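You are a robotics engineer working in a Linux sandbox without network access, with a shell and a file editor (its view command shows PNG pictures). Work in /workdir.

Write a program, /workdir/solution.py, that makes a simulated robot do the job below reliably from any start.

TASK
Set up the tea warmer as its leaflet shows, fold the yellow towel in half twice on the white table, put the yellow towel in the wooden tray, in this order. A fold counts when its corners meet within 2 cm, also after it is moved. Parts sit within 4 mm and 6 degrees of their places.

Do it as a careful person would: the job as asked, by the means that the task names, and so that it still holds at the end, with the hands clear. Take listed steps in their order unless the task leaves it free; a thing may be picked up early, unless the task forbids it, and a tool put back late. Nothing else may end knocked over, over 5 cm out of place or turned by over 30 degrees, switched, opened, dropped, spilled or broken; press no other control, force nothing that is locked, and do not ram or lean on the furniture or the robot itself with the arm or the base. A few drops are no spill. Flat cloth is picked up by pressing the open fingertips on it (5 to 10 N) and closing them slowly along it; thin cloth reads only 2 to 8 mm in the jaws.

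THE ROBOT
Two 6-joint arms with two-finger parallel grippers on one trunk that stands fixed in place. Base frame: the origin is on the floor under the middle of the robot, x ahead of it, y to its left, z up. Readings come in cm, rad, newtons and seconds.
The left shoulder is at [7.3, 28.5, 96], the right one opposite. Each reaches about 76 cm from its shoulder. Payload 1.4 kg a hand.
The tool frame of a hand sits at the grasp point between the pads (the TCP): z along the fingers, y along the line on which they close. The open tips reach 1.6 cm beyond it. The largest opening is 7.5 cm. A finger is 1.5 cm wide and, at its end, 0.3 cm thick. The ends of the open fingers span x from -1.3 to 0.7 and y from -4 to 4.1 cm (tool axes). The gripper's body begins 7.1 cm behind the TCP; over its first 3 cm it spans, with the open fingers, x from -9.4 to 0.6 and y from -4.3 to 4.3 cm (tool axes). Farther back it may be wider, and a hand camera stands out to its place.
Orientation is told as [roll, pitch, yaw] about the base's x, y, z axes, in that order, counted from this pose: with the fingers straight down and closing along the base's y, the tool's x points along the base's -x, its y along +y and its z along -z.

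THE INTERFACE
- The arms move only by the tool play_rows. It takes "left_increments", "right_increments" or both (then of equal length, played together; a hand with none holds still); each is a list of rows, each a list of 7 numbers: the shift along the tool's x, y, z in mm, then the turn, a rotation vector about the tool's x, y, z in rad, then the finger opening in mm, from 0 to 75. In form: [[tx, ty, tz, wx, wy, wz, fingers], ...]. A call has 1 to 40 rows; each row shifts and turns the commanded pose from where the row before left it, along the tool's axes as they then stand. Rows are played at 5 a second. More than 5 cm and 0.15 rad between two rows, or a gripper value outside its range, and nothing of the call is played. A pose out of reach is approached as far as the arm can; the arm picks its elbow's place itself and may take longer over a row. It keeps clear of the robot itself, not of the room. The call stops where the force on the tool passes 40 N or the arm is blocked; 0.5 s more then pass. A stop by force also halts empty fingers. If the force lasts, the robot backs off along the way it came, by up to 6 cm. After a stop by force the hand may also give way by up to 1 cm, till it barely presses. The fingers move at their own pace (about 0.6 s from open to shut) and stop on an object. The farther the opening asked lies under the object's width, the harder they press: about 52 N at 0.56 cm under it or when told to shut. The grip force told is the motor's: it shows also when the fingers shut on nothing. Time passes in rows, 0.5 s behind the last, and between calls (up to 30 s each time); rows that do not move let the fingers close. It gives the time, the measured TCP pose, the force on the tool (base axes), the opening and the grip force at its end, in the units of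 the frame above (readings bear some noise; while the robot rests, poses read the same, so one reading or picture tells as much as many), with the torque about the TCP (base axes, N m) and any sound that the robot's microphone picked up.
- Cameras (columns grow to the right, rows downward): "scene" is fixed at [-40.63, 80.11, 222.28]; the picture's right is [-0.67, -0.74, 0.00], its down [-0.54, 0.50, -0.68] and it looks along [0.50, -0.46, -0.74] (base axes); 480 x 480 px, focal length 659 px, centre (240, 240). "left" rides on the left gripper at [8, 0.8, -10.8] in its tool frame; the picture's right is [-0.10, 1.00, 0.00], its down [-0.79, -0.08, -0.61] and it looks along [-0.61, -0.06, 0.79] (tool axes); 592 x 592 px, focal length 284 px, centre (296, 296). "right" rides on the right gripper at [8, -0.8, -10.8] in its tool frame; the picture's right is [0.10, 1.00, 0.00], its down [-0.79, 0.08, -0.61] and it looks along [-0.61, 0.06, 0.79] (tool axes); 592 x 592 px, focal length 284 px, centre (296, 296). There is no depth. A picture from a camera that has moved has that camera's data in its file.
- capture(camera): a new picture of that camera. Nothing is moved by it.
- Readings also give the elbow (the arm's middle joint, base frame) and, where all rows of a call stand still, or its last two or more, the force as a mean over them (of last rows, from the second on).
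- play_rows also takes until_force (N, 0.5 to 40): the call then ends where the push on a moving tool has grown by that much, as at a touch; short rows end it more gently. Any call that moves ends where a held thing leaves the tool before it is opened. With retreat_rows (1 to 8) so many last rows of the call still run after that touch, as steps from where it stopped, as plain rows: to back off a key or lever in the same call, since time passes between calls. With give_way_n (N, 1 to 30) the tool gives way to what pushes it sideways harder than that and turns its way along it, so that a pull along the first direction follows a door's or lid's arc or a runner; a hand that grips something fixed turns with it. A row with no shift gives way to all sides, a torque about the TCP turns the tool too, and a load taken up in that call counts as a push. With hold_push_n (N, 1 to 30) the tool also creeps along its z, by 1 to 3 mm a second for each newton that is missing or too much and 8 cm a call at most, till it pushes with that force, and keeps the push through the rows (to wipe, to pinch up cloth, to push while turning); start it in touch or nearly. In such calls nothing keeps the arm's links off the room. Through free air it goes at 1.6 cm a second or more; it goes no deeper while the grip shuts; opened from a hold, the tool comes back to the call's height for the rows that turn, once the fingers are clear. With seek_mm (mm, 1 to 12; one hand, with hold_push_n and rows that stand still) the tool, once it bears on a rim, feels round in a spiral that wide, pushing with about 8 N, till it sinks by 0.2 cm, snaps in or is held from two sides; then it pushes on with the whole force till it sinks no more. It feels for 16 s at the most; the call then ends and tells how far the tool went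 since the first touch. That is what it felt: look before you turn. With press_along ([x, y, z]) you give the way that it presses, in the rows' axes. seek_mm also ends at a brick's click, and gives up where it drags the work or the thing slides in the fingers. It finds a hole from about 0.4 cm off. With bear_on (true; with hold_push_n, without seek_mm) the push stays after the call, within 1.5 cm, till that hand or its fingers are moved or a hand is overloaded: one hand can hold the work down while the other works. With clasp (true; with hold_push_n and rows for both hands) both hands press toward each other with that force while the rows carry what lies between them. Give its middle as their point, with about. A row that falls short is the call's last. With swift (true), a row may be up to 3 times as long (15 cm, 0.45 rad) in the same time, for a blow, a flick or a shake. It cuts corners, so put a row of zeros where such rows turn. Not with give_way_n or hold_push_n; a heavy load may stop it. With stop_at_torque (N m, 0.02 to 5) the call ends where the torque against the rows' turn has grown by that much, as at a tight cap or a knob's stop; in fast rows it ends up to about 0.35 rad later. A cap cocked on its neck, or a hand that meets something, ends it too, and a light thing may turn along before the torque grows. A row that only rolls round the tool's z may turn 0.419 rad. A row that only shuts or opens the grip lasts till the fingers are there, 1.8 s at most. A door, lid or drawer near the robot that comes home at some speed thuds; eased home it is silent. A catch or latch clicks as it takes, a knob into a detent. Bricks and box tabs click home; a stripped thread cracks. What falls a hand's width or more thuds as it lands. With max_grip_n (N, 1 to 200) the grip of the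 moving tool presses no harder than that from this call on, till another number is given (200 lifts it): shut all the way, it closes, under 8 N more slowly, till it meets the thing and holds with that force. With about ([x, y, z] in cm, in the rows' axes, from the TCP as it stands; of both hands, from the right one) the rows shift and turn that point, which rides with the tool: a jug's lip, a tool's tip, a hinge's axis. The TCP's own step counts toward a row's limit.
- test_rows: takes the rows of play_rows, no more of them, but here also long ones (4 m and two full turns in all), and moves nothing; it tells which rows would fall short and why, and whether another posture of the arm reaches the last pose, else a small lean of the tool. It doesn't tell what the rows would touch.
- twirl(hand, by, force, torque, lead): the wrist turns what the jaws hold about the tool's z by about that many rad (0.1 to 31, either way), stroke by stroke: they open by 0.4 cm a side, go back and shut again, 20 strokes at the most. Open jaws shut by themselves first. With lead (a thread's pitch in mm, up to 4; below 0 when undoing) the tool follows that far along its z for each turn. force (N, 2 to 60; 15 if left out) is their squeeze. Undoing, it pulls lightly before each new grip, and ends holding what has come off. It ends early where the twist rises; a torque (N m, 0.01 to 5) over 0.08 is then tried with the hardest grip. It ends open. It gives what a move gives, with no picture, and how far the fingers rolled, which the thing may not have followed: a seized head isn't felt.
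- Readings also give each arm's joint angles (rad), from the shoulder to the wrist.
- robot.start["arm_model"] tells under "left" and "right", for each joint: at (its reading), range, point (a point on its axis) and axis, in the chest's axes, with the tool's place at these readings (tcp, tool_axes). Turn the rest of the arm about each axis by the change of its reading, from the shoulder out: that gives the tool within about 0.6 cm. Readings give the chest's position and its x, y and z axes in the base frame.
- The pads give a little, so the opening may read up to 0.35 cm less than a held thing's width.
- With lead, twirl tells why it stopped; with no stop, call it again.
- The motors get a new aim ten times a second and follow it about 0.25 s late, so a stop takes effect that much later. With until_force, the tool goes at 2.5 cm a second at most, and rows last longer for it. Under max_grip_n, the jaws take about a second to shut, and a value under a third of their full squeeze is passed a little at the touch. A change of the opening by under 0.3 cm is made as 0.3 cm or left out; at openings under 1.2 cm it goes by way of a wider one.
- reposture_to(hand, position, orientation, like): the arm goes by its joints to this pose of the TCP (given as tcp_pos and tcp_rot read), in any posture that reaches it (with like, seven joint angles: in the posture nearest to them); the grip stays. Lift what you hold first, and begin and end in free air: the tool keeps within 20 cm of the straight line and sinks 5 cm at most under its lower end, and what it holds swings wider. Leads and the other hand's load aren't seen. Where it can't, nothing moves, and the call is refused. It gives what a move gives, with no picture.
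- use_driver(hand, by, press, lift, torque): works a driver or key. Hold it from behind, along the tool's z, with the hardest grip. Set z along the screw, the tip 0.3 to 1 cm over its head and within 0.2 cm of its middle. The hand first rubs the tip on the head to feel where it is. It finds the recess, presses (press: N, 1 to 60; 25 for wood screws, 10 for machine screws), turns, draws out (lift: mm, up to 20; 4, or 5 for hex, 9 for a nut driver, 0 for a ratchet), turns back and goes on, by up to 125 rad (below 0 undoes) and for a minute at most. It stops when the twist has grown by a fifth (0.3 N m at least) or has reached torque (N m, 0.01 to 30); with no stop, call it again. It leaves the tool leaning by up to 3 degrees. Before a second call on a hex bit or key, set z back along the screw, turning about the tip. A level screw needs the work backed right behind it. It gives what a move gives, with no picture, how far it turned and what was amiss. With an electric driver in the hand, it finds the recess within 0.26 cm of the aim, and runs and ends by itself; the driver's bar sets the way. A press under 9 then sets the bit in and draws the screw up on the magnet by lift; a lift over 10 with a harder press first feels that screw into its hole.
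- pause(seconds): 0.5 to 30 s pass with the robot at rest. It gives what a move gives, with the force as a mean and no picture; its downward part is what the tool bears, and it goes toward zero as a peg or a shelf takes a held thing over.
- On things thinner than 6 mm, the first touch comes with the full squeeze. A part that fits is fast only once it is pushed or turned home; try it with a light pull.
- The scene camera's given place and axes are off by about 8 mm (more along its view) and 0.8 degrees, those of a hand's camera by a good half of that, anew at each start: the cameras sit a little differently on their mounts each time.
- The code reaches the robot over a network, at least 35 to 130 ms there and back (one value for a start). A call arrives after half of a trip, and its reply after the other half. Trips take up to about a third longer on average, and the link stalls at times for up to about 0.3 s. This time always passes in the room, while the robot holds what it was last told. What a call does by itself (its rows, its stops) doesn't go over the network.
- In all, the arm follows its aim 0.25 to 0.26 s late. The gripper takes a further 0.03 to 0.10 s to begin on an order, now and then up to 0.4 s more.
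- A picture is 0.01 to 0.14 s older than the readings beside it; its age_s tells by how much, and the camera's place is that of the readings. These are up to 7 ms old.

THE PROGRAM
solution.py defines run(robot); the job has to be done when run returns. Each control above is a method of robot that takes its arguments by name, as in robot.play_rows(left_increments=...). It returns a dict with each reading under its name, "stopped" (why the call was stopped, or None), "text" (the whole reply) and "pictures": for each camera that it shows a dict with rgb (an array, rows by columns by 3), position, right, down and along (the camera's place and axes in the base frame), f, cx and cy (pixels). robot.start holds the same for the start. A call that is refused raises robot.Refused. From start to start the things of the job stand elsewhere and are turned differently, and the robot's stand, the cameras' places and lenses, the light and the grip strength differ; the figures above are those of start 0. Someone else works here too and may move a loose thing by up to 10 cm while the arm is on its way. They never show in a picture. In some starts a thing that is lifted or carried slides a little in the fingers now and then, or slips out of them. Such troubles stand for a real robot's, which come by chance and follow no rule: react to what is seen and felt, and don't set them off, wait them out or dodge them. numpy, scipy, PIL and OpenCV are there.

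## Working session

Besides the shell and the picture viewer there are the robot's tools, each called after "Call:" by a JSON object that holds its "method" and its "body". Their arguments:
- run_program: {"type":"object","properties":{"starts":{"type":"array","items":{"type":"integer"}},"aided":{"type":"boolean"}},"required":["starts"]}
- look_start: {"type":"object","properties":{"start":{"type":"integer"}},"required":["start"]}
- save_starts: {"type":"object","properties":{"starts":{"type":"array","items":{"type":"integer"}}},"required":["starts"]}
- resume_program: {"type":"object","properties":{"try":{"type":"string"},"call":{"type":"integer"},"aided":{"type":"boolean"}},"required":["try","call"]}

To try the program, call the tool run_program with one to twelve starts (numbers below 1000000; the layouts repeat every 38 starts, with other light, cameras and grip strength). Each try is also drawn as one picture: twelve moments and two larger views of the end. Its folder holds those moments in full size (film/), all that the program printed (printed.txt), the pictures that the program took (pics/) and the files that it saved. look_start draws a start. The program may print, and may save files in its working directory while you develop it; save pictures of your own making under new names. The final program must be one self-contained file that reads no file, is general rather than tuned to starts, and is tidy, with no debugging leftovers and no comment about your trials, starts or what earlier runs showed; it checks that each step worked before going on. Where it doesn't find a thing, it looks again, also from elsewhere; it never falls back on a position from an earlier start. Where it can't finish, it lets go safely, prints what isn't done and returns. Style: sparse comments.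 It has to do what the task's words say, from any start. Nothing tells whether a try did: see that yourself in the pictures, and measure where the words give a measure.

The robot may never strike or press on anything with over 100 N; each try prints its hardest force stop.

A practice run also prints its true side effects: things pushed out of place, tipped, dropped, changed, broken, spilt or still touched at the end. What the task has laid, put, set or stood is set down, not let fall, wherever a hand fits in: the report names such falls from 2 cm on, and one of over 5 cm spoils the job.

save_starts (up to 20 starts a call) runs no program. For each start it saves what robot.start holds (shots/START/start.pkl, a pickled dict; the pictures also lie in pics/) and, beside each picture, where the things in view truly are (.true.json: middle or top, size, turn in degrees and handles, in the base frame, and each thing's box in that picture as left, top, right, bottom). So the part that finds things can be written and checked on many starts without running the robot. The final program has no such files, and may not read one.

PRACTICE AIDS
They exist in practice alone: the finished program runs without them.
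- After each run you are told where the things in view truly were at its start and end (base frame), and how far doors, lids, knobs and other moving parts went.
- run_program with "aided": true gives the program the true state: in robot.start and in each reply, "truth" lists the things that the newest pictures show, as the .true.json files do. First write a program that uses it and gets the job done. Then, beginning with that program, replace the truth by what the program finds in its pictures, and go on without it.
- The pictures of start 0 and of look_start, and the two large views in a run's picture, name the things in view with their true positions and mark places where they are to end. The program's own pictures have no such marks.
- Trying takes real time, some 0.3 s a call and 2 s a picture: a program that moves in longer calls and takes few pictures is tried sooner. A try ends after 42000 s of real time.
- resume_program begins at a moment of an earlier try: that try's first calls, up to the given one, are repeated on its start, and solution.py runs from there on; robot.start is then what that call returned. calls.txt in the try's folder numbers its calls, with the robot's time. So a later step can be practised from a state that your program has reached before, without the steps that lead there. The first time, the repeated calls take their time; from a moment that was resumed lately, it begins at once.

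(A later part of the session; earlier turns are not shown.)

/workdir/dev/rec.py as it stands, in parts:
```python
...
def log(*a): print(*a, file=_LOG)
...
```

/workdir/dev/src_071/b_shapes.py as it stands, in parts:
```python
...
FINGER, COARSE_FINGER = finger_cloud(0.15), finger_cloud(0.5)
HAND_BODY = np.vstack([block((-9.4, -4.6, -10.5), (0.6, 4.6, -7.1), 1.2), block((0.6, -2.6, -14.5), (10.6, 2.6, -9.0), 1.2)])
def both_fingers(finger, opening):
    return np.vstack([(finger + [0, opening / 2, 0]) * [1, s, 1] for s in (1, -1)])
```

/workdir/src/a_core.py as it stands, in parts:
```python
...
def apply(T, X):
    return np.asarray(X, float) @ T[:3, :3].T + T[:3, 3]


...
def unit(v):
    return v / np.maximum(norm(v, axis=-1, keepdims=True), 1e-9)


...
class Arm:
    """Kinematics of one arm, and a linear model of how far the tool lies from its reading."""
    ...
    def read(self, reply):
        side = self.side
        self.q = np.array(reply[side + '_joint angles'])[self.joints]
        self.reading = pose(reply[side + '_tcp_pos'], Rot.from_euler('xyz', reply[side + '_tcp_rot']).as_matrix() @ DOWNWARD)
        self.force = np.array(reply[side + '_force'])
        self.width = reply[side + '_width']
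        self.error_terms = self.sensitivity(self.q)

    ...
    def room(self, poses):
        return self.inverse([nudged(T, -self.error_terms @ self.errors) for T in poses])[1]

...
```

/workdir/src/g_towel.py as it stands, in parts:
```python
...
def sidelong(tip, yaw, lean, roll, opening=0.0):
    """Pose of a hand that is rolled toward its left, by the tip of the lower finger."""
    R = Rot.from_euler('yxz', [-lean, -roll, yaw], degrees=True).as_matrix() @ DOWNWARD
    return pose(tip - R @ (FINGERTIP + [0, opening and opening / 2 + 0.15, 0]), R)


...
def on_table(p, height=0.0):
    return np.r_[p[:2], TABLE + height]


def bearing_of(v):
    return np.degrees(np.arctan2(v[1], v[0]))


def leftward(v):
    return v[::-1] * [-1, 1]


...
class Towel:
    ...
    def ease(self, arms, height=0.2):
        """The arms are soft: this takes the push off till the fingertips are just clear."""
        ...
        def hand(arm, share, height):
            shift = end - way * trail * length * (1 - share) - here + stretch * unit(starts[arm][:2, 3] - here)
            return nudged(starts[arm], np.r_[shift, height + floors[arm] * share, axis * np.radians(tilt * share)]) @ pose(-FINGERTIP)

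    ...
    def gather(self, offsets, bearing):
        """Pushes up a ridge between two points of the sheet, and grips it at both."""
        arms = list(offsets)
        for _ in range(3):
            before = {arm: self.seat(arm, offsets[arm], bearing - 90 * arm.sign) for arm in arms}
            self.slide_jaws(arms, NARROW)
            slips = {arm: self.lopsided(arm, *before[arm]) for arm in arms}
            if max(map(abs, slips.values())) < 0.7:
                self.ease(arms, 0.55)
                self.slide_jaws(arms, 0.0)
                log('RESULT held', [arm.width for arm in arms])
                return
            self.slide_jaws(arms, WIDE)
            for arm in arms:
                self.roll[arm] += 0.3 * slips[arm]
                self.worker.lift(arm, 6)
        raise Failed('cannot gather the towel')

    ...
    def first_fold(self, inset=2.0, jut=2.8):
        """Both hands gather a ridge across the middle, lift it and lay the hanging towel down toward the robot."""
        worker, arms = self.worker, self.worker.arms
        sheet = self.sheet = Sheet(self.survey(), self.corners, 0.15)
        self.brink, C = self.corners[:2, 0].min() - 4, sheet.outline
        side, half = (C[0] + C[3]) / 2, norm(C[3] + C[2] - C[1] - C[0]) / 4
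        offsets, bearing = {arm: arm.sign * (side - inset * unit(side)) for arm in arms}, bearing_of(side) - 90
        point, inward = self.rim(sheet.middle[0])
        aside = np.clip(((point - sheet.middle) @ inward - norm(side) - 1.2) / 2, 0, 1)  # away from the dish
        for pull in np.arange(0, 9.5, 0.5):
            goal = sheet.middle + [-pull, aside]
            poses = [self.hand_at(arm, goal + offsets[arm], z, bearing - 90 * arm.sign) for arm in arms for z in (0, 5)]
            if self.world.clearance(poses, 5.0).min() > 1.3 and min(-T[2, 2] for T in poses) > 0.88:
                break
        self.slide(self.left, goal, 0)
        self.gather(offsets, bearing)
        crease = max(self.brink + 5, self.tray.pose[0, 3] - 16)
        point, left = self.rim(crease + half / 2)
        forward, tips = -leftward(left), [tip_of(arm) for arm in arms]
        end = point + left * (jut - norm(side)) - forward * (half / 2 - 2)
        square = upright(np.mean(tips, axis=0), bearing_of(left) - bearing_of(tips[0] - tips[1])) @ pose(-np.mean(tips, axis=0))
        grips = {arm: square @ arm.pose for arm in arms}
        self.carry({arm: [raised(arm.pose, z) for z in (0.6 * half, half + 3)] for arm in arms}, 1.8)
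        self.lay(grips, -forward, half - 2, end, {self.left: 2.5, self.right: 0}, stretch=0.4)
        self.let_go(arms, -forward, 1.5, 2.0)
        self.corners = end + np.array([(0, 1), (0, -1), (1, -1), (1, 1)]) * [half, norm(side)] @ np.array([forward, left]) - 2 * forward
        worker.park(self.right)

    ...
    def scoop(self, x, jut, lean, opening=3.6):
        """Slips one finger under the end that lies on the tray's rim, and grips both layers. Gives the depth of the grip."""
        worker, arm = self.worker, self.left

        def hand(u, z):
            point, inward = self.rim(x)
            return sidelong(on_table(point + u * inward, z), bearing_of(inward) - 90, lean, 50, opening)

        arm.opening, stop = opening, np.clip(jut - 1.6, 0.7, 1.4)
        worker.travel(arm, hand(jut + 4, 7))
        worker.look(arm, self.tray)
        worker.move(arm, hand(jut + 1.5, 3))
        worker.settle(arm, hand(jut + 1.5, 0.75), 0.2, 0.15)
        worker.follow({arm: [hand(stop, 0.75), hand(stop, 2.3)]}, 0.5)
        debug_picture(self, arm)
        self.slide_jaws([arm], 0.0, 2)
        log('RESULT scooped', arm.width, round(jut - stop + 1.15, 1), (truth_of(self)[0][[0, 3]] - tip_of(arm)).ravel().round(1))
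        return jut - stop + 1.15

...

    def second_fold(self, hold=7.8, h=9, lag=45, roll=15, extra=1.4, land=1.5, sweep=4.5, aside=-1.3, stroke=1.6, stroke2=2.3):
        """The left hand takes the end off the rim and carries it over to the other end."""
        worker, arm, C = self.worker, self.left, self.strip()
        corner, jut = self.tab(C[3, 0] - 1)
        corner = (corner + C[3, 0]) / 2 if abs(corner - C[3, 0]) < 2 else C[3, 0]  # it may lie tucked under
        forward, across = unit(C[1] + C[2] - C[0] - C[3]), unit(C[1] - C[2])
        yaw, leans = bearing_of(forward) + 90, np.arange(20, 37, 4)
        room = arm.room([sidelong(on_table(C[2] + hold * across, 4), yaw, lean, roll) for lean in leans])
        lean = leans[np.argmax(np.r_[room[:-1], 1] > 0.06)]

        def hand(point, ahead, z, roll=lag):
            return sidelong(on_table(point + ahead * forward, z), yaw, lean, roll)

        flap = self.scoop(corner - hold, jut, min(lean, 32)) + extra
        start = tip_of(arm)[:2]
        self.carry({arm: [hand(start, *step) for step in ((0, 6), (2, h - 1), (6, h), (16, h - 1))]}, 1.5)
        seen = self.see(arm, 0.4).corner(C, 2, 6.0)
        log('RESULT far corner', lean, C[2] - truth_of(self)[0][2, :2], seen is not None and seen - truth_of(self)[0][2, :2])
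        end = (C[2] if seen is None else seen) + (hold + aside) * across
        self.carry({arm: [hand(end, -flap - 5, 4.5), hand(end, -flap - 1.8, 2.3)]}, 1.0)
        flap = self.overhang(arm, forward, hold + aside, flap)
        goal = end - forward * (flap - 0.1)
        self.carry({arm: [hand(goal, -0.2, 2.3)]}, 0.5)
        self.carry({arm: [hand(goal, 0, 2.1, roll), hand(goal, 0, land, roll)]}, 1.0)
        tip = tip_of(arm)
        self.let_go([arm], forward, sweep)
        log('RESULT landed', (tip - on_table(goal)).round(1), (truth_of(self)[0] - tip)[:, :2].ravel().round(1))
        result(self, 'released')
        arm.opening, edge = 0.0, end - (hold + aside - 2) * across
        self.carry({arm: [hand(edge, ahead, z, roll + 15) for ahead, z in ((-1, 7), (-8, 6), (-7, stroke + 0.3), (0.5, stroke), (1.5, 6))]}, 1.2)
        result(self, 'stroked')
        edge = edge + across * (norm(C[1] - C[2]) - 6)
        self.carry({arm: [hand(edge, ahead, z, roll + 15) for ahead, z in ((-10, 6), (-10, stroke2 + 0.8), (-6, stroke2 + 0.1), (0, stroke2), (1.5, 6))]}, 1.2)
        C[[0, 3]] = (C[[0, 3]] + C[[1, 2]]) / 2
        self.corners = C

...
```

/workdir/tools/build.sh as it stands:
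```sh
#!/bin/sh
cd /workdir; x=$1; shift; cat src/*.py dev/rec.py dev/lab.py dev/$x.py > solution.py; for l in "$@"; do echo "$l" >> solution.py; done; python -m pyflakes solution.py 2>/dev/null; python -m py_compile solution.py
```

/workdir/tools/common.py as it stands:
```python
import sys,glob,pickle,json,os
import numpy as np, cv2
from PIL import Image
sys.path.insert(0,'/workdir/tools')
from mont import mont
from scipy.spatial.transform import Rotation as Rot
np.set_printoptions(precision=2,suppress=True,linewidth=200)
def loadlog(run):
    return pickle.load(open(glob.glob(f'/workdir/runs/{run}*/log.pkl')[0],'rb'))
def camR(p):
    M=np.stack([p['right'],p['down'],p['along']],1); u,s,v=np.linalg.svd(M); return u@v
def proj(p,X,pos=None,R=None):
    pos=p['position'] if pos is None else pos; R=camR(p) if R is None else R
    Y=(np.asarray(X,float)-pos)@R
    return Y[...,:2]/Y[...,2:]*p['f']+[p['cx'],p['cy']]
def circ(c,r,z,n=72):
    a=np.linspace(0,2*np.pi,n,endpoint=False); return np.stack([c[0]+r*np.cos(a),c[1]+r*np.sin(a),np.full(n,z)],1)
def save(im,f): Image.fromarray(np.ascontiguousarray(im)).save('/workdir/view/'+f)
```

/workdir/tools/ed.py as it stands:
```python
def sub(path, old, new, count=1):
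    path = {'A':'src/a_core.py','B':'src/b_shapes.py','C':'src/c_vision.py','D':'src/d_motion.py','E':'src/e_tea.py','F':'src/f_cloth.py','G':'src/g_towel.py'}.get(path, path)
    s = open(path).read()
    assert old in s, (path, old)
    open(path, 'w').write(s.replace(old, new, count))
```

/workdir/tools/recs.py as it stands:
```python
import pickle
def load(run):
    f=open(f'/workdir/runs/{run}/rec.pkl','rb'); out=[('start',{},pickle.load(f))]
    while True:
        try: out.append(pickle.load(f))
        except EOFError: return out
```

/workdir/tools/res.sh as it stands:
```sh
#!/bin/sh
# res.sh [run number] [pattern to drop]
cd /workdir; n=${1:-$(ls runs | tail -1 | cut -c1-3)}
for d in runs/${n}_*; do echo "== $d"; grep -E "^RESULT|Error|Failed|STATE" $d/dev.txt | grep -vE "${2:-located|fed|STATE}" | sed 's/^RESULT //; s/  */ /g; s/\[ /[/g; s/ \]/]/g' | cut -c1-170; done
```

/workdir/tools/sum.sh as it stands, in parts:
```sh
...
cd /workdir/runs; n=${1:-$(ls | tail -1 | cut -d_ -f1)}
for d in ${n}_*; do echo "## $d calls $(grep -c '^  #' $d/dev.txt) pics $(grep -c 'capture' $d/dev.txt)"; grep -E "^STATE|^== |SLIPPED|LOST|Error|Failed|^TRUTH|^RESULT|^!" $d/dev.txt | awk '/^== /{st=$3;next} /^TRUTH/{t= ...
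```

View /workdir/view/m.png

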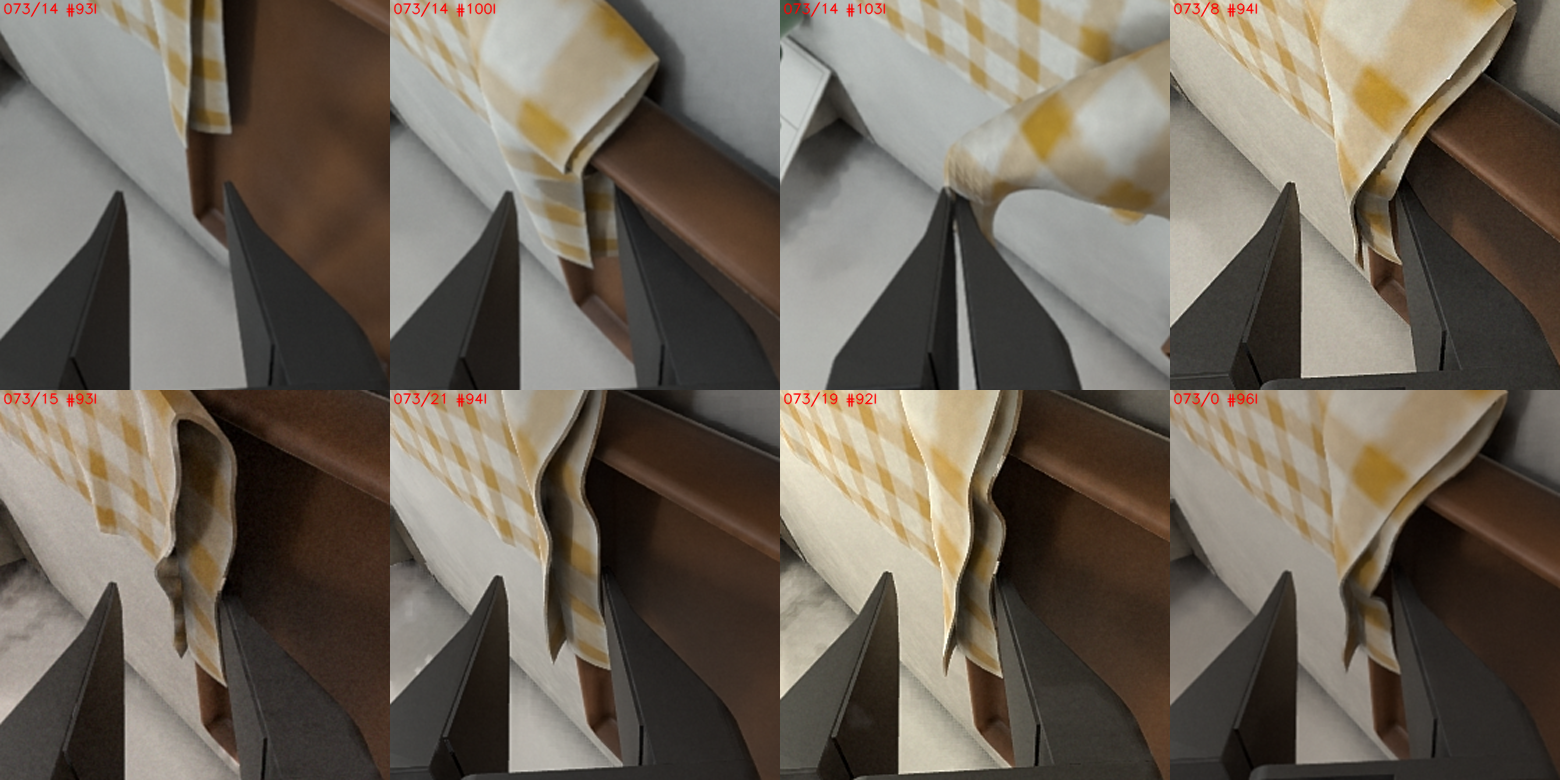

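```bash
cd /workdir && cat > dev/y8.py <<'E'
exec(open('/workdir/tools/dv.py').read())
from recs import load
np.set_printoptions(precision=2, suppress=True, linewidth=200)
s=load('069_start8')[0][2]; arm=Arm(s,'left')
X0=np.vstack([both_fingers(FINGER,3.6),HAND_BODY])
for lean in (12,20,26,32,36):
    out=[]
    for roll in (50,45,40):
        X=apply(sidelong(np.array([0,0,.75]),0,lean,roll,3.6),X0)
        out.append(np.array([X[(X[:,0]<-d)&(X[:,0]>-d-1.6)][:,2].min()-2.5 for d in (3,4,5)]))
    print(lean,*out)
for p in [(48,-17),(46.5,-17),(49,-12),(43,-17),(44,-12),(38,-17)]:
    print(p,' | '.join(str(arm.room([sidelong(np.r_[p,78.],0,l,r) for l in (12,20,24,28,32,36)])) for r in (15,25,35)))
E
python dev/y8.py
```

```text
12 [4.11 3.96 3.81] [4.78 4.62 4.46] [5.41 5.23 5.05]
20 [1.48 3.52 3.66] [2.17 4.41 4.29] [2.82 5.16 4.87]
26 [0.44 1.9  3.21] [0.96 2.62 3.83] [1.46 3.31 4.38]
32 [-0.03  0.5   1.58] [0.39 1.05 2.27] [0.79 1.58 2.94]
36 [-0.3   0.04  0.69] [0.05 0.53 1.29] [0.4  0.99 1.86]
(48, -17) [-1.   -1.   -1.    0.16  0.45  0.61] | [-1.    0.39  0.58  0.72  0.83  0.92] | [0.44 0.78 0.89 0.99 1.05 1.07]
(46.5, -17) [-1.   -1.    0.02  0.42  0.59  0.71] | [-1.    0.57  0.71  0.83  0.92  1.  ] | [0.61 0.89 0.99 1.06 1.09 1.08]
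(49, -12) [-1.    0.3   0.54  0.7   0.83  0.93] | [0.34 0.74 0.87 0.98 1.07 1.08] | [0.73 0.99 1.07 1.12 1.14 1.15]
(43, -17) [-1.    0.41  0.59  0.72  0.82  0.87] | [0.57 0.84 0.94 1.03 1.05 0.98] | [0.9  1.09 1.09 1.07 1.06 1.04]
(44, -12) [0.5  0.81 0.92 1.02 0.98 0.91] | [0.86 1.08 1.17 1.17 1.1  1.03] | [0.92 1.05 1.11 1.13 1.12 1.1 ]
(38, -17) [0.55 0.8  0.9  0.97 0.9  0.83] | [0.93 1.08 1.06 1.05 1.   0.92] | [1.01 1.05 1.03 1.01 1.   0.99]
```

```bash
cd /workdir && for s in 0 14 15 19 21 8; do echo "== $s"; grep -E "RESULT (fed|miss|held|fold1)|  press " runs/073_start$s/dev.txt | awk '/fold1/{print;exit}{print}' | sed 's/RESULT //; s/  */ /g' | tr '\n' '|' | cut -c1-700; echo; done
```

```text
== 0
 press left 34 [ 0.2 -0.2 0.1] slope [0.2 0.2 0. ] 4.4| press left 47 [ 0.3 -0.1 0. ] slope [0.5 0.1] 9.0|miss left [-0.07 0.29] [0. 0.]|fed left 0.0 [0.4 0.35]| press right 57 [ 0.2 -0. -0.1] slope [-0.] 8.5|miss right [-0.19 -0.14] [0. 0.]|fed right 0.0 [0.55 0.55]|fed left 0.0 [1.04 1.2 ]|fed right 0.0 [1.25 1.2 ]|held [0.2, 0.2]|fold1 # 85 0-3 [-0.3 0.8 -2.8] 1-2 [0.3 1. ] top 3.8|

== 14
 press left 34 [ 0.3 -0.3 0. ] slope [0.] 3.5| press left 46 [0.1 0. 0.2] slope [0.1] 6.6|miss left [-0.2 0.04] [0. 0.]|fed left 0.0 [0.5 0.5]| press right 56 [ 0.1 -0. 0. ] slope [0.1] 8.1|miss right [-0.14 -0.08] [0. 0.]|fed right 0.0 [0.55 0.5 ]|fed left 0.0 [1.25 1.2 ]|fed right 0.0 [1.25 1.15]|held [0.2, 0.2]|fold1 # 87 0-3 [-0.2 1.1 -2.3] 1-2 [0.2 1. ] top 3.8|

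== 15
 press left 31 [ 0.2 -0.1 -0.1] slope [0.1] 3.6| press left 44 [0.1 0. 0. ] slope [ 0.4 -0.2] 9.6|miss left [-0.09 0.02] [0. 0.]|fed left 0.0 [0.6 0.4]| press right 55 [-0.1 -0.1 0. ] slope [-0.3 -0.2] 8.0|miss right [0.09 0.13] [0. 0.]|fed right 0.0 [0.4 0.5]|fed left 0.0 [1.2 1.1]|fed right 0.0 [1.4 1.54]|held [0.19, 0.24]|fold1 # 83 0-3 [-0.3 2.7 -1.3] 1-2 [1.1 1.5] top 4.3|

== 19
 press left 32 [ 0.1 -0.2 -0.1] slope [0.1] 4.6| press left 45 [ 0.3 -0.1 0.1] slope [0.4 0.2] 8.4|miss left [-0.39 0.06] [0. 0.]|fed left 0.0 [0.5 0.45]| press right 55 [-0. -0.2 0.1] slope [-0.1] 9.3|miss right [0.04 0.19] [0. 0.]|fed right 0.0 [0.5 0.55]|fed left 0.0 [1.2 1.2]|fed right 0.0 [1.35 1.2 ]|held [0.2, 0.22]|fold1 # 82 0-3 [-0.3 1.7 -2.3] 1-2 [0.1 0.9] top 4.1|

== 21
 press left 35 [ 0.1 -0.3 0.1] slope [-0.1] 3.8| press left 47 [ 0. -0. 0.2] slope [0.2] 7.8|miss left [-0.19 -0.06] [0. 0.]|fed left 0.0 [0.51 0.59]| press right 58 [-0.1 -0.1 -0.1] slope [-0.] 9.3|miss right [0.05 0.04] [0. 0.]|fed right 0.0 [0.6 0.39]|fed left 0.0 [1.29 1.35]|fed right 0.0 [1.3 1.24]|held [0.18, 0.22]|fold1 # 84 0-3 [ 0.2 2. -1.7] 1-2 [-0.4 0.8] top 3.9|

== 8
 press left 31 [ 0.2 -0.1 0.1] slope [-0.] 3.5| press left 44 [0.1 0. 0.2] slope [ 0.4 -0. ] 9.1|miss left [-0.03 0.15] [0. 0.]|fed left 0.0 [0.5 0.49]| press right 54 [0. 0. 0.2] slope [-0.2] 7.2|miss right [-0.09 -0.1 ] [0. 0.]|fed right 0.0 [0.45 0.3 ]|fed left 0.0 [1.15 1.25]|fed right 0.0 [1.3 0.8]|held [0.19, 0.19]|fold1 # 84 0-3 [-0.5 0.6 -2.1] 1-2 [-0.5 0.6] top 3.2|
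```

```bash
cd /workdir && python - <<'E'
exec(open('tools/ed.py').read())
sub('G','self.ease(arms, 0.55)','self.ease(arms, 0.7)')
sub('G','''offsets, bearing = {arm: arm.sign * (side - inset * unit(side)) for arm in arms}, bearing_of(side) - 90''',
'''skew = -0.2 * leftward(unit(side))  # the towel is not quite square: this shares the misfit between length and width
        offsets, bearing = {arm: arm.sign * (side - inset * unit(side) + skew) for arm in arms}, bearing_of(side) - 90''')
sub('G','''[hand(stop, 0.75), hand(stop, 2.3)]''','''[hand(stop, 0.75), hand(stop, 2.3), hand(stop - 0.7, 2.8)]''')
sub('G','round(jut - stop + 1.15, 1)','round(jut - stop + 1.85, 1)')
sub('G','return jut - stop + 1.15','return jut - stop + 1.85')
sub('G','''        yaw, leans = bearing_of(forward) + 90, np.arange(20, 37, 4)
        room = arm.room([sidelong(on_table(C[2] + hold * across, 4), yaw, lean, roll) for lean in leans])
        lean = leans[np.argmax(np.r_[room[:-1], 1] > 0.06)]
''','''        yaw, lean, rolls = bearing_of(forward) + 90, 20, np.arange(15, 32, 4)
        room = arm.room([sidelong(on_table(C[2] + hold * across - 3 * forward, 3), yaw, lean, roll) for roll in rolls])
        roll = rolls[np.argmax(np.r_[room[:-1], 1] > 0.15)]
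''')
sub('G','lag=45, roll=15, ','lag=45, ')
sub('G','min(lean, 32)','lean')
sub('G',"log('RESULT far corner', lean,","log('RESULT far corner', roll,")
sub('G','edge, ahead, z, roll + 15)','edge, ahead, z, 32)',2)
E
tools/build.sh x13
```

```text
(no output)
```

Call:
{"method": "run_program", "body": {"starts": [14,15,3,34,16,12], "aided": true}}

```text
start 14: the program ran to its end; ended at 252 s after 141 calls; force stops 0; side effects: none; picture: runs/074_start14/film.png
truly, at the start (base frame, cm): green tea warmer middle [59.0, -34.5, 76.5], turned -45.0 degrees; tealight middle [46.3, -37.3, 74.8], turned -87.0 degrees; cross grate middle [43.6, -50.5, 74.6], turned -55.0 degrees; green teapot middle [58.9, -57.0, 78.4], turned 180.0 degrees; ginger piece middle [39.8, -37.5, 74.8], turned -94.0 degrees; steel infuser middle [61.5, -45.6, 77.0], turned -91.0 degrees; blooming tea ball middle [43.3, -29.8, 76.0], turned -103.0 degrees; green teapot lid middle [43.6, -65.8, 75.9], turned -176.0 degrees; yellow towel middle [56.5, -7.1, 74.1], its own corners [[40.4, 11.2, 74.2], [41.6, -25.0, 74.3], [71.7, -24.9, 74.1], [70.5, 11.4, 74.1]], 100% lying open; white table top [61.5, -18.0, 74.0], turned -90.0 degrees; towel tray top [56.5, 23.5, 74.5], turned 0.0 degrees; little dish middle [43.3, -29.8, 74.6], turned -103.0 degrees; wooden tray middle [56.5, 23.5, 75.2], turned 0.0 degrees
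truly, at the end (base frame, cm): green tea warmer middle [59.0, -34.5, 76.5], turned -45.0 degrees; tealight middle [46.3, -37.3, 74.8], turned -87.0 degrees; cross grate middle [43.6, -50.5, 74.6], turned -55.0 degrees; green teapot middle [58.9, -57.0, 78.4], turned 180.0 degrees; ginger piece middle [39.8, -37.5, 74.8], turned -94.0 degrees; steel infuser middle [61.5, -45.6, 77.0], turned -91.0 degrees; blooming tea ball middle [43.3, -29.8, 76.0], turned -103.0 degrees; green teapot lid middle [43.6, -65.8, 75.9], turned -176.0 degrees; yellow towel middle [52.6, 0.6, 74.9], its own corners [[62.3, 12.7, 76.1], [44.5, -12.8, 74.1], [43.6, -12.4, 74.2], [62.8, 12.3, 74.5]], 38% lying open; white table top [61.5, -18.0, 74.0], turned -90.0 degrees; towel tray top [56.5, 23.2, 74.5], turned 1.0 degrees; little dish middle [43.3, -29.8, 74.6], turned -103.0 degrees; wooden tray middle [56.5, 23.2, 75.2], turned 1.0 degrees
2, in locate
    raise Failed('lost sight of the towel')
<run_path>.Failed: lost sight of the towel

start 15: the program ran to its end; ended at 264 s after 155 calls; force stops 0; side effects: none; picture: runs/074_start15/film.png
truly, at the start (base frame, cm): green tea warmer middle [49.0, -19.5, 76.5], turned -45.0 degrees; tealight middle [35.9, -26.2, 74.8], turned -98.0 degrees; cross grate middle [33.7, -31.7, 74.6], turned -54.0 degrees; green teapot middle [48.0, -44.7, 78.4], turned 178.0 degrees; ginger piece middle [55.6, -35.0, 74.8], turned -117.0 degrees; steel infuser middle [48.7, -31.8, 77.0], turned -93.0 degrees; blooming tea ball middle [31.9, -14.3, 76.0], turned -79.0 degrees; green teapot lid middle [31.0, -49.7, 75.9], turned -86.0 degrees; yellow towel middle [46.5, 7.9, 74.1], its own corners [[30.4, 26.2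, 74.2], [31.6, -10.0, 74.3], [61.7, -9.9, 74.1], [60.5, 26.4, 74.1]], 100% lying open; white table top [51.5, -3.0, 74.0], turned -90.0 degrees; towel tray top [45.9, 38.3, 74.5], turned -2.0 degrees; lower tree half middle [40.5, -71.1, 78.7], turned -90.0 degrees; gingerbread roof middle [26.5, -75.5, 75.2], turned 0.0 degrees; gingerbread fence middle [35.5, -75.5, 76.9], turned -90.0 degrees; little dish middle [31.9, -14.3, 74.6], turned -79.0 degrees; wooden tray middle [45.9, 38.3, 75.2], turned -2.0 degrees
truly, at the end (base frame, cm): green tea warmer middle [49.0, -19.5, 76.5], turned -45.0 degrees; tealight middle [35.9, -26.2, 74.8], turned -98.0 degrees; cross grate middle [33.7, -31.7, 74.6], turned -54.0 degrees; green teapot middle [48.0, -44.7, 78.4], turned 178.0 degrees; ginger piece middle [55.6, -35.0, 74.8], turned -117.0 degrees; steel infuser middle [48.7, -31.8, 77.0], turned -93.0 degrees; blooming tea ball middle [31.9, -14.3, 76.0], turned -79.0 degrees; green teapot lid middle [31.0, -49.7, 75.9], turned -86.0 degrees; yellow towel middle [47.3, 39.5, 75.2], its own corners [[41.8, 31.8, 75.3], [38.5, 31.1, 74.6], [37.7, 31.5, 74.8], [42.0, 31.9, 75.0]], 28% lying open; white table top [51.5, -3.0, 74.0], turned -90.0 degrees; towel tray top [45.9, 38.2, 74.5], turned -2.0 degrees; wooden tray middle [45.9, 38.2, 75.2], turned -2.0 degrees; little dish middle [31.9, -14.3, 74.6], turned -79.0 degrees; lower tree half middle [40.5, -71.1, 78.7], turned -90.0 degrees; gingerbread fence middle [35.5, -75.5, 76.9], turned -90.0 degrees; gingerbread roof middle [26.5, -75.5, 75.2], turned 0.0 degrees

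start 3: the program ran to its end; ended at 270 s after 162 calls; force stops 0; side effects: none; picture: runs/074_start3/film.png
truly, at the start (base frame, cm): green tea warmer middle [54.0, -14.5, 76.5], turned -45.0 degrees; tealight middle [42.5, -18.0, 74.8], turned -90.0 degrees; cross grate middle [37.4, -28.3, 74.6], turned -44.0 degrees; green teapot middle [51.9, -40.8, 78.4], turned -180.0 degrees; ginger piece middle [34.5, -17.2, 74.8], turned -96.0 degrees; steel infuser middle [58.7, -29.3, 77.0], turned -81.0 degrees; blooming tea ball middle [37.7, -10.7, 76.0], turned -82.0 degrees; green teapot lid middle [36.0, -44.1, 75.9], turned -56.0 degrees; yellow towel middle [51.5, 12.9, 74.1], its own corners [[35.4, 31.2, 74.2], [36.6, -5.0, 74.3], [66.7, -4.9, 74.1], [65.5, 31.4, 74.1]], 100% lying open; white table top [56.5, 2.0, 74.0], turned -90.0 degrees; towel tray top [53.4, 43.7, 74.5], turned -1.0 degrees; little dish middle [37.7, -10.7, 74.6], turned -82.0 degrees
truly, at the end (base frame, cm): green tea warmer middle [54.0, -14.5, 76.5], turned -45.0 degrees; tealight middle [42.5, -18.0, 74.8], turned -90.0 degrees; cross grate middle [37.4, -28.3, 74.6], turned -44.0 degrees; green teapot middle [51.9, -40.8, 78.4], turned -180.0 degrees; ginger piece middle [34.5, -17.2, 74.8], turned -96.0 degrees; steel infuser middle [58.7, -29.3, 77.0], turned -81.0 degrees; blooming tea ball middle [37.7, -10.7, 76.0], turned -82.0 degrees; green teapot lid middle [36.0, -44.1, 75.9], turned -56.0 degrees; yellow towel middle [53.1, 42.7, 75.2], its own corners [[63.0, 33.5, 76.5], [45.1, 33.4, 74.6], [44.5, 33.4, 75.6], [45.8, 34.8, 75.3]], 34% lying open; white table top [56.5, 2.0, 74.0], turned -90.0 degrees; towel tray top [53.4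, 43.2, 74.5], turned 0.0 degrees; wooden tray middle [53.4, 43.2, 75.2], turned 0.0 degrees; lower tree half middle [45.5, -66.1, 78.7], turned -90.0 degrees; little dish middle [37.7, -10.7, 74.6], turned -82.0 degrees; gingerbread roof middle [31.5, -70.5, 75.2], turned 0.0 degrees; gingerbread fence middle [40.5, -70.5, 76.9], turned -90.0 degrees

start 34: the program ran to its end; ended at 278 s after 164 calls; force stops 0; side effects: none; picture: runs/074_start34/film.png
truly, at the start (base frame, cm): green tea warmer middle [59.0, -14.5, 76.5], turned -45.0 degrees; tealight middle [46.7, -18.7, 74.8], turned -90.0 degrees; cross grate middle [43.4, -26.0, 74.6], turned -40.0 degrees; green teapot middle [58.9, -37.0, 78.4], turned 180.0 degrees; ginger piece middle [47.7, -27.3, 74.8], turned -78.0 degrees; steel infuser middle [58.0, -25.5, 77.0], turned -90.0 degrees; blooming tea ball middle [45.4, -9.0, 76.0], turned -86.0 degrees; green teapot lid middle [42.7, -44.3, 75.9], turned 121.0 degrees; yellow towel middle [56.5, 12.9, 74.1], its own corners [[40.4, 31.2, 74.2], [41.6, -5.0, 74.3], [71.7, -4.9, 74.1], [70.5, 31.4, 74.1]], 100% lying open; white table top [61.5, 2.0, 74.0], turned -90.0 degrees; towel tray top [54.1, 43.7, 74.5], turned 1.0 degrees; gingerbread roof middle [36.5, -70.5, 75.2], turned 0.0 degrees; little dish middle [45.4, -9.0, 74.6], turned -86.0 degrees; lower tree half middle [50.5, -66.1, 78.7], turned -90.0 degrees; gingerbread fence middle [45.5, -70.5, 76.9], turned -90.0 degrees; pointed tree half middle [50.5, -74.9, 79.0], turned -90.0 degrees
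truly, at the end (base frame, cm): green tea warmer middle [59.0, -14.5, 76.5], turned -45.0 degrees; tealight middle [46.7, -18.7, 74.8], turned -90.0 degrees; cross grate middle [43.4, -26.0, 74.6], turned -40.0 degrees; green teapot middle [58.9, -37.0, 78.4], turned 180.0 degrees; ginger piece middle [47.7, -27.3, 74.8], turned -78.0 degrees; steel infuser middle [58.0, -25.5, 77.0], turned -90.0 degrees; blooming tea ball middle [45.4, -9.0, 76.0], turned -86.0 degrees; green teapot lid middle [42.7, -44.3, 75.9], turned 121.0 degrees; yellow towel middle [56.1, 45.7, 75.3], its own corners [[50.5, 37.1, 75.2], [48.2, 35.9, 74.6], [46.6, 36.2, 74.6], [62.4, 48.2, 75.4]], 29% lying open; white table top [61.5, 2.0, 74.0], turned -90.0 degrees; towel tray top [54.0, 43.3, 74.5], turned 1.0 degrees; wooden tray middle [54.0, 43.3, 75.2], turned 1.0 degrees; gingerbread roof middle [36.5, -70.5, 75.2], turned 0.0 degrees; lower tree half middle [50.5, -66.1, 78.7], turned -90.0 degrees; gingerbread fence middle [45.5, -70.5, 76.9], turned -90.0 degrees; little dish middle [45.4, -9.0, 74.6], turned -86.0 degrees

start 16: the program ran to its end; ended at 298 s after 162 calls; force stops 0; side effects: none; picture: runs/074_start16/film.png
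truly, at the start (base frame, cm): green tea warmer middle [54.0, -34.5, 76.5], turned -45.0 degrees; tealight middle [41.3, -39.7, 74.8], turned -83.0 degrees; cross grate middle [38.4, -45.5, 74.6], turned -51.0 degrees; green teapot middle [53.9, -57.0, 78.4], turned 180.0 degrees; ginger piece middle [35.5, -36.8, 74.8], turned -75.0 degrees; steel infuser middle [54.9, -46.5, 77.0], turned -86.0 degrees; blooming tea ball middle [38.0, -30.0, 76.0], turned -89.0 degrees; green teapot lid middle [38.1, -63.3, 75.9], turned 47.0 degrees; yellow towel middle [51.5, -7.1, 74.1], its own corners [[35.4, 11.2, 74.2], [36.6, -25.0, 74.3], [66.7, -24.9, 74.1], [65.5, 11.4, 74.1]], 100% lying open; white table top [56.5, -18.0, 74.0], turned -90.0 degrees; wooden tray middle [46.8, 23.9, 75.2], turned 0.0 degrees; little dish middle [38.0, -30.0, 74.6], turned -89.0 degrees
truly, at the end (base frame, cm): green tea warmer middle [54.0, -34.5, 76.5], turned -45.0 degrees; tealight middle [41.3, -39.7, 74.8], turned -83.0 degrees; cross grate middle [38.4, -45.5, 74.6], turned -51.0 degrees; green teapot middle [53.9, -57.0, 78.4], turned 180.0 degrees; ginger piece middle [35.5, -36.8, 74.8], turned -75.0 degrees; steel infuser middle [54.9, -46.5, 77.0], turned -86.0 degrees; blooming tea ball middle [38.0, -30.0, 76.0], turned -89.0 degrees; green teapot lid middle [38.1, -63.3, 75.9], turned 47.0 degrees; yellow towel middle [48.7, 24.9, 75.0], its own corners [[42.6, 14.7, 74.8], [39.3, 16.7, 74.6], [38.2, 20.1, 74.7], [42.0, 18.6, 74.8]], 31% lying open; white table top [56.5, -18.0, 74.0], turned -90.0 degrees; towel tray top [46.8, 23.7, 74.5], turned 0.0 degrees; wooden tray middle [46.8, 23.7, 75.2], turned 0.0 degrees; little dish middle [38.0, -30.0, 74.6],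 turned -89.0 degrees

start 12: the program ran to its end; ended at 290 s after 155 calls; force stops 0; side effects: none; picture: runs/074_start12/film.png
truly, at the start (base frame, cm): green tea warmer middle [44.0, -24.5, 76.5], turned -45.0 degrees; tealight middle [32.3, -27.3, 74.8], turned -89.0 degrees; cross grate middle [28.0, -36.6, 74.6], turned -45.0 degrees; green teapot middle [41.5, -46.5, 78.4], turned 179.0 degrees; ginger piece middle [23.8, -34.6, 74.8], turned -93.0 degrees; steel infuser middle [43.0, -35.5, 77.0], turned -90.0 degrees; blooming tea ball middle [27.8, -19.6, 76.0], turned -93.0 degrees; green teapot lid middle [25.7, -55.0, 75.9], turned -112.0 degrees; yellow towel middle [41.5, 2.9, 74.1], its own corners [[25.4, 21.2, 74.2], [26.6, -15.0, 74.3], [56.7, -14.9, 74.1], [55.5, 21.4, 74.1]], 100% lying open; white table top [46.5, -8.0, 74.0], turned -90.0 degrees; towel tray top [44.8, 32.6, 74.5], turned 0.0 degrees; little dish middle [27.8, -19.6, 74.6], turned -93.0 degrees; teapot leaflet middle [63.9, -38.0, 85.4], turned -90.0 degrees; wooden tray middle [44.8, 32.6, 75.2], turned 0.0 degrees
truly, at the end (base frame, cm): green tea warmer middle [44.0, -24.5, 76.5], turned -45.0 degrees; tealight middle [32.3, -27.3, 74.8], turned -89.0 degrees; cross grate middle [28.0, -36.6, 74.6], turned -45.0 degrees; green teapot middle [41.5, -46.5, 78.4], turned 179.0 degrees; ginger piece middle [23.8, -34.6, 74.8], turned -93.0 degrees; steel infuser middle [43.0, -35.5, 77.0], turned -90.0 degrees; blooming tea ball middle [27.8, -19.6, 76.0], turned -93.0 degrees; green teapot lid middle [25.7, -55.0, 75.9], turned -112.0 degrees; yellow towel middle [44.6, 33.9, 75.1], its own corners [[37.7, 27.0, 75.4], [35.2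, 26.3, 74.6], [34.3, 26.6, 74.7], [38.0, 27.1, 75.0]], 28% lying open; white table top [46.5, -8.0, 74.0], turned -90.0 degrees; towel tray top [44.8, 32.2, 74.5], turned 0.0 degrees; wooden tray middle [44.8, 32.2, 75.2], turned 0.0 degrees; little dish middle [27.8, -19.6, 74.6], turned -93.0 degrees; teapot leaflet middle [63.9, -38.0, 85.4], turned -90.0 degrees; lower tree half middle [35.5, -76.1, 78.7], turned -90.0 degrees
```

```bash
cd /workdir && tools/res.sh 074 'fed|STATE|miss|rim|inside|located|stroked|released|turning|slid|touched|under|taken #|turned|tail'
```

```text
== runs/074_start12
held [0.19, 0.17]
fold1 # 80 0-3 [-0.9 0.6 -1.9] 1-2 [0.2 0.9] top 3.0
tab 43.1 2.6 true [41.8 42.7] [2.31 1.71] [0.6 2.5]
scooped 0.25 3.4 [4.5 2.6 -2.9 6.1 2.4 -0.5]
far corner 15 [0.32 -1.11] [-0.34 0.38]
overhang 4.8 6.45 [1.45 -1.5] -2 0.71 back 7.0
landed [0. -0.3 1.7] [5.6 -3.6 6.9 -5.6 6.8 -6.5 6.5 -2.9]
fold2 # 109 0-3 [-0.9 -0.7 0.5] 1-2 [0.1 0.9] flap [-0.8 2.8] max 3.6 top 3.3
taken 0.29
end # 155 0-3 [-0.3 -0.1 0.4] 1-2 [0.9 -0.3] flap [3.1 0.6] max 3.7 top 3.8
== runs/074_start14
held [0.2, 0.19]
fold1 # 87 0-3 [-0.6 0.9 -2.1] 1-2 [0.5 0.9] top 3.4
tab 55.3 2.4 true [54.1 54.7] [1.9 1.] [1.3 3.4]
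scooped 0.0 3.4 [6.6 1.8 -3.1 7.1 1.2 -0.9]
far corner 23 [0.54 -0.95] [-0.35 0.21]
overhang 4.8 4.43 [-0.5 0.6] 4 0.71 back 6.9
landed [-0. -0. 1.5] [6.1 30.4 7.3 -3.6 6.8 -4.5 6.6 29.8]
fold2 # 116 0-3 [-0.5 0.6 -2.2] 1-2 [0.5 0.9] flap [-0.7 34.15] max 34.9 top 3.2
 raise Failed('lost sight of the towel')
<run_path>.Failed: lost sight of the towel
== runs/074_start15
held [0.19, 0.19]
fold1 # 82 0-3 [-0.2 0.4 -2.1] 1-2 [0.4 0.7] top 3.2
tab 45.5 2.2 true [45. 45.2] [1.6 1.21] [1. 3.1]
scooped 0.23 3.4 [6.9 1.6 0.6 7. 0.6 0.8]
far corner 15 [0.31 -0.68] [-0.38 0.32]
overhang 4.8 6.2 [1.75 -1.4] -2 0.69 back 7.0
landed [-0.1 -0.1 1.4] [6.8 -2.8 7. -6. 6.6 -6.7 6.9 -2.6]
fold2 # 111 0-3 [-0.1 -0.2 0.3] 1-2 [0.4 0.7] flap [0.05 3.65] max 4.1 top 3.5
taken 0.2
end # 155 0-3 [-0.2 -0.1 0.3] 1-2 [0.8 -0.4] flap [3.8 0.55] max 4.3 top 4.6
== runs/074_start16
held [0.18, 0.23]
fold1 # 85 0-3 [3.3 1.7 -2.4] 1-2 [2.3 0.9] top 4.9
tab 51.9 2.6 true [51.4 48.1] [1.73 0.13] [1.7 4.1]
scooped 0.18 3.4 [9.4 2.3 0.3 6.1 0.3 0.6]
far corner 15 [2.79 -1.07] [2.08 0.73]
overhang 4.8 5.58 [0.95 -0.55] 3 0.73 back 7.4
landed [0.1 -0.3 1.6] [9.1 -1.5 7. -4.6 4.6 -5.5 5.8 -1.8]
fold2 # 114 0-3 [3.3 0.3 -0.2] 1-2 [2.4 0.9] flap [1.65 3.4] max 6.0 top 3.5
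taken 0.18
end # 162 0-3 [0.6 -3.9 0.] 1-2 [1.1 -3.4] flap [3.55 -1.75] max 7.0 top 3.8
== runs/074_start3
held [0.19, 0.17]
fold1 # 88 0-3 [-0.2 0.5 -2.1] 1-2 [-0.1 0.6] top 3.0
tab 52.1 2.5 true [51.4 51.6] [1.69 1.19] [0.8 2.9]
scooped 0.19 3.4 [6.4 2.9 -3.5 6.5 2.3 -0.1]
far corner 15 [0.24 -1.23] [-0.57 0.59]
overhang 4.8 5.51 [-0.15 -0.5] -8 0.3 back 6.5
landed [-0. -0.2 1.3] [11.5 13. 6.1 -7.6 6.1 -8.3 4.9 -6.8]
fold2 # 118 0-3 [6.6 19.8 -0.9] 1-2 [0. 0.7] flap [2.1 11.05] max 22.0 top 3.7
taken 0.73
end # 162 0-3 [17.2 -1.3 1.2] 1-2 [0.6 0.] flap [9.6 0.75] max 18.5 top 4.4
== runs/074_start34
held [0.2, 0.15]
fold1 # 87 0-3 [0.1 1.9 -2.4] 1-2 [-0.1 1.4] top 5.1
tab 55.6 2.6 true [55.3 55.2] [1.54 -0.36] [1.6 4.]
scooped 0.18 3.4 [6.7 2.2 -0.1 7.1 -0.8 0.3]
far corner 15 [0.64 -0.53] [-0.29 0.82]
overhang 4.8 5.84 [0.2 -0.85] -2 0.57 back 7.4
landed [0. -0.1 1.5] [6.7 -2.4 6.4 -5.3 6.5 -6.8 -0.1 11.9]
fold2 # 117 0-3 [6.8 -14.3 -0.7] 1-2 [-0.1 1.5] flap [-3.15 10.8] max 19.9 top 4.3
taken 0.22
end # 164 0-3 [-11.9 -11.1 -0.2] 1-2 [1.6 -0.3] flap [9.05 6.6] max 19.9 top 6.3
```

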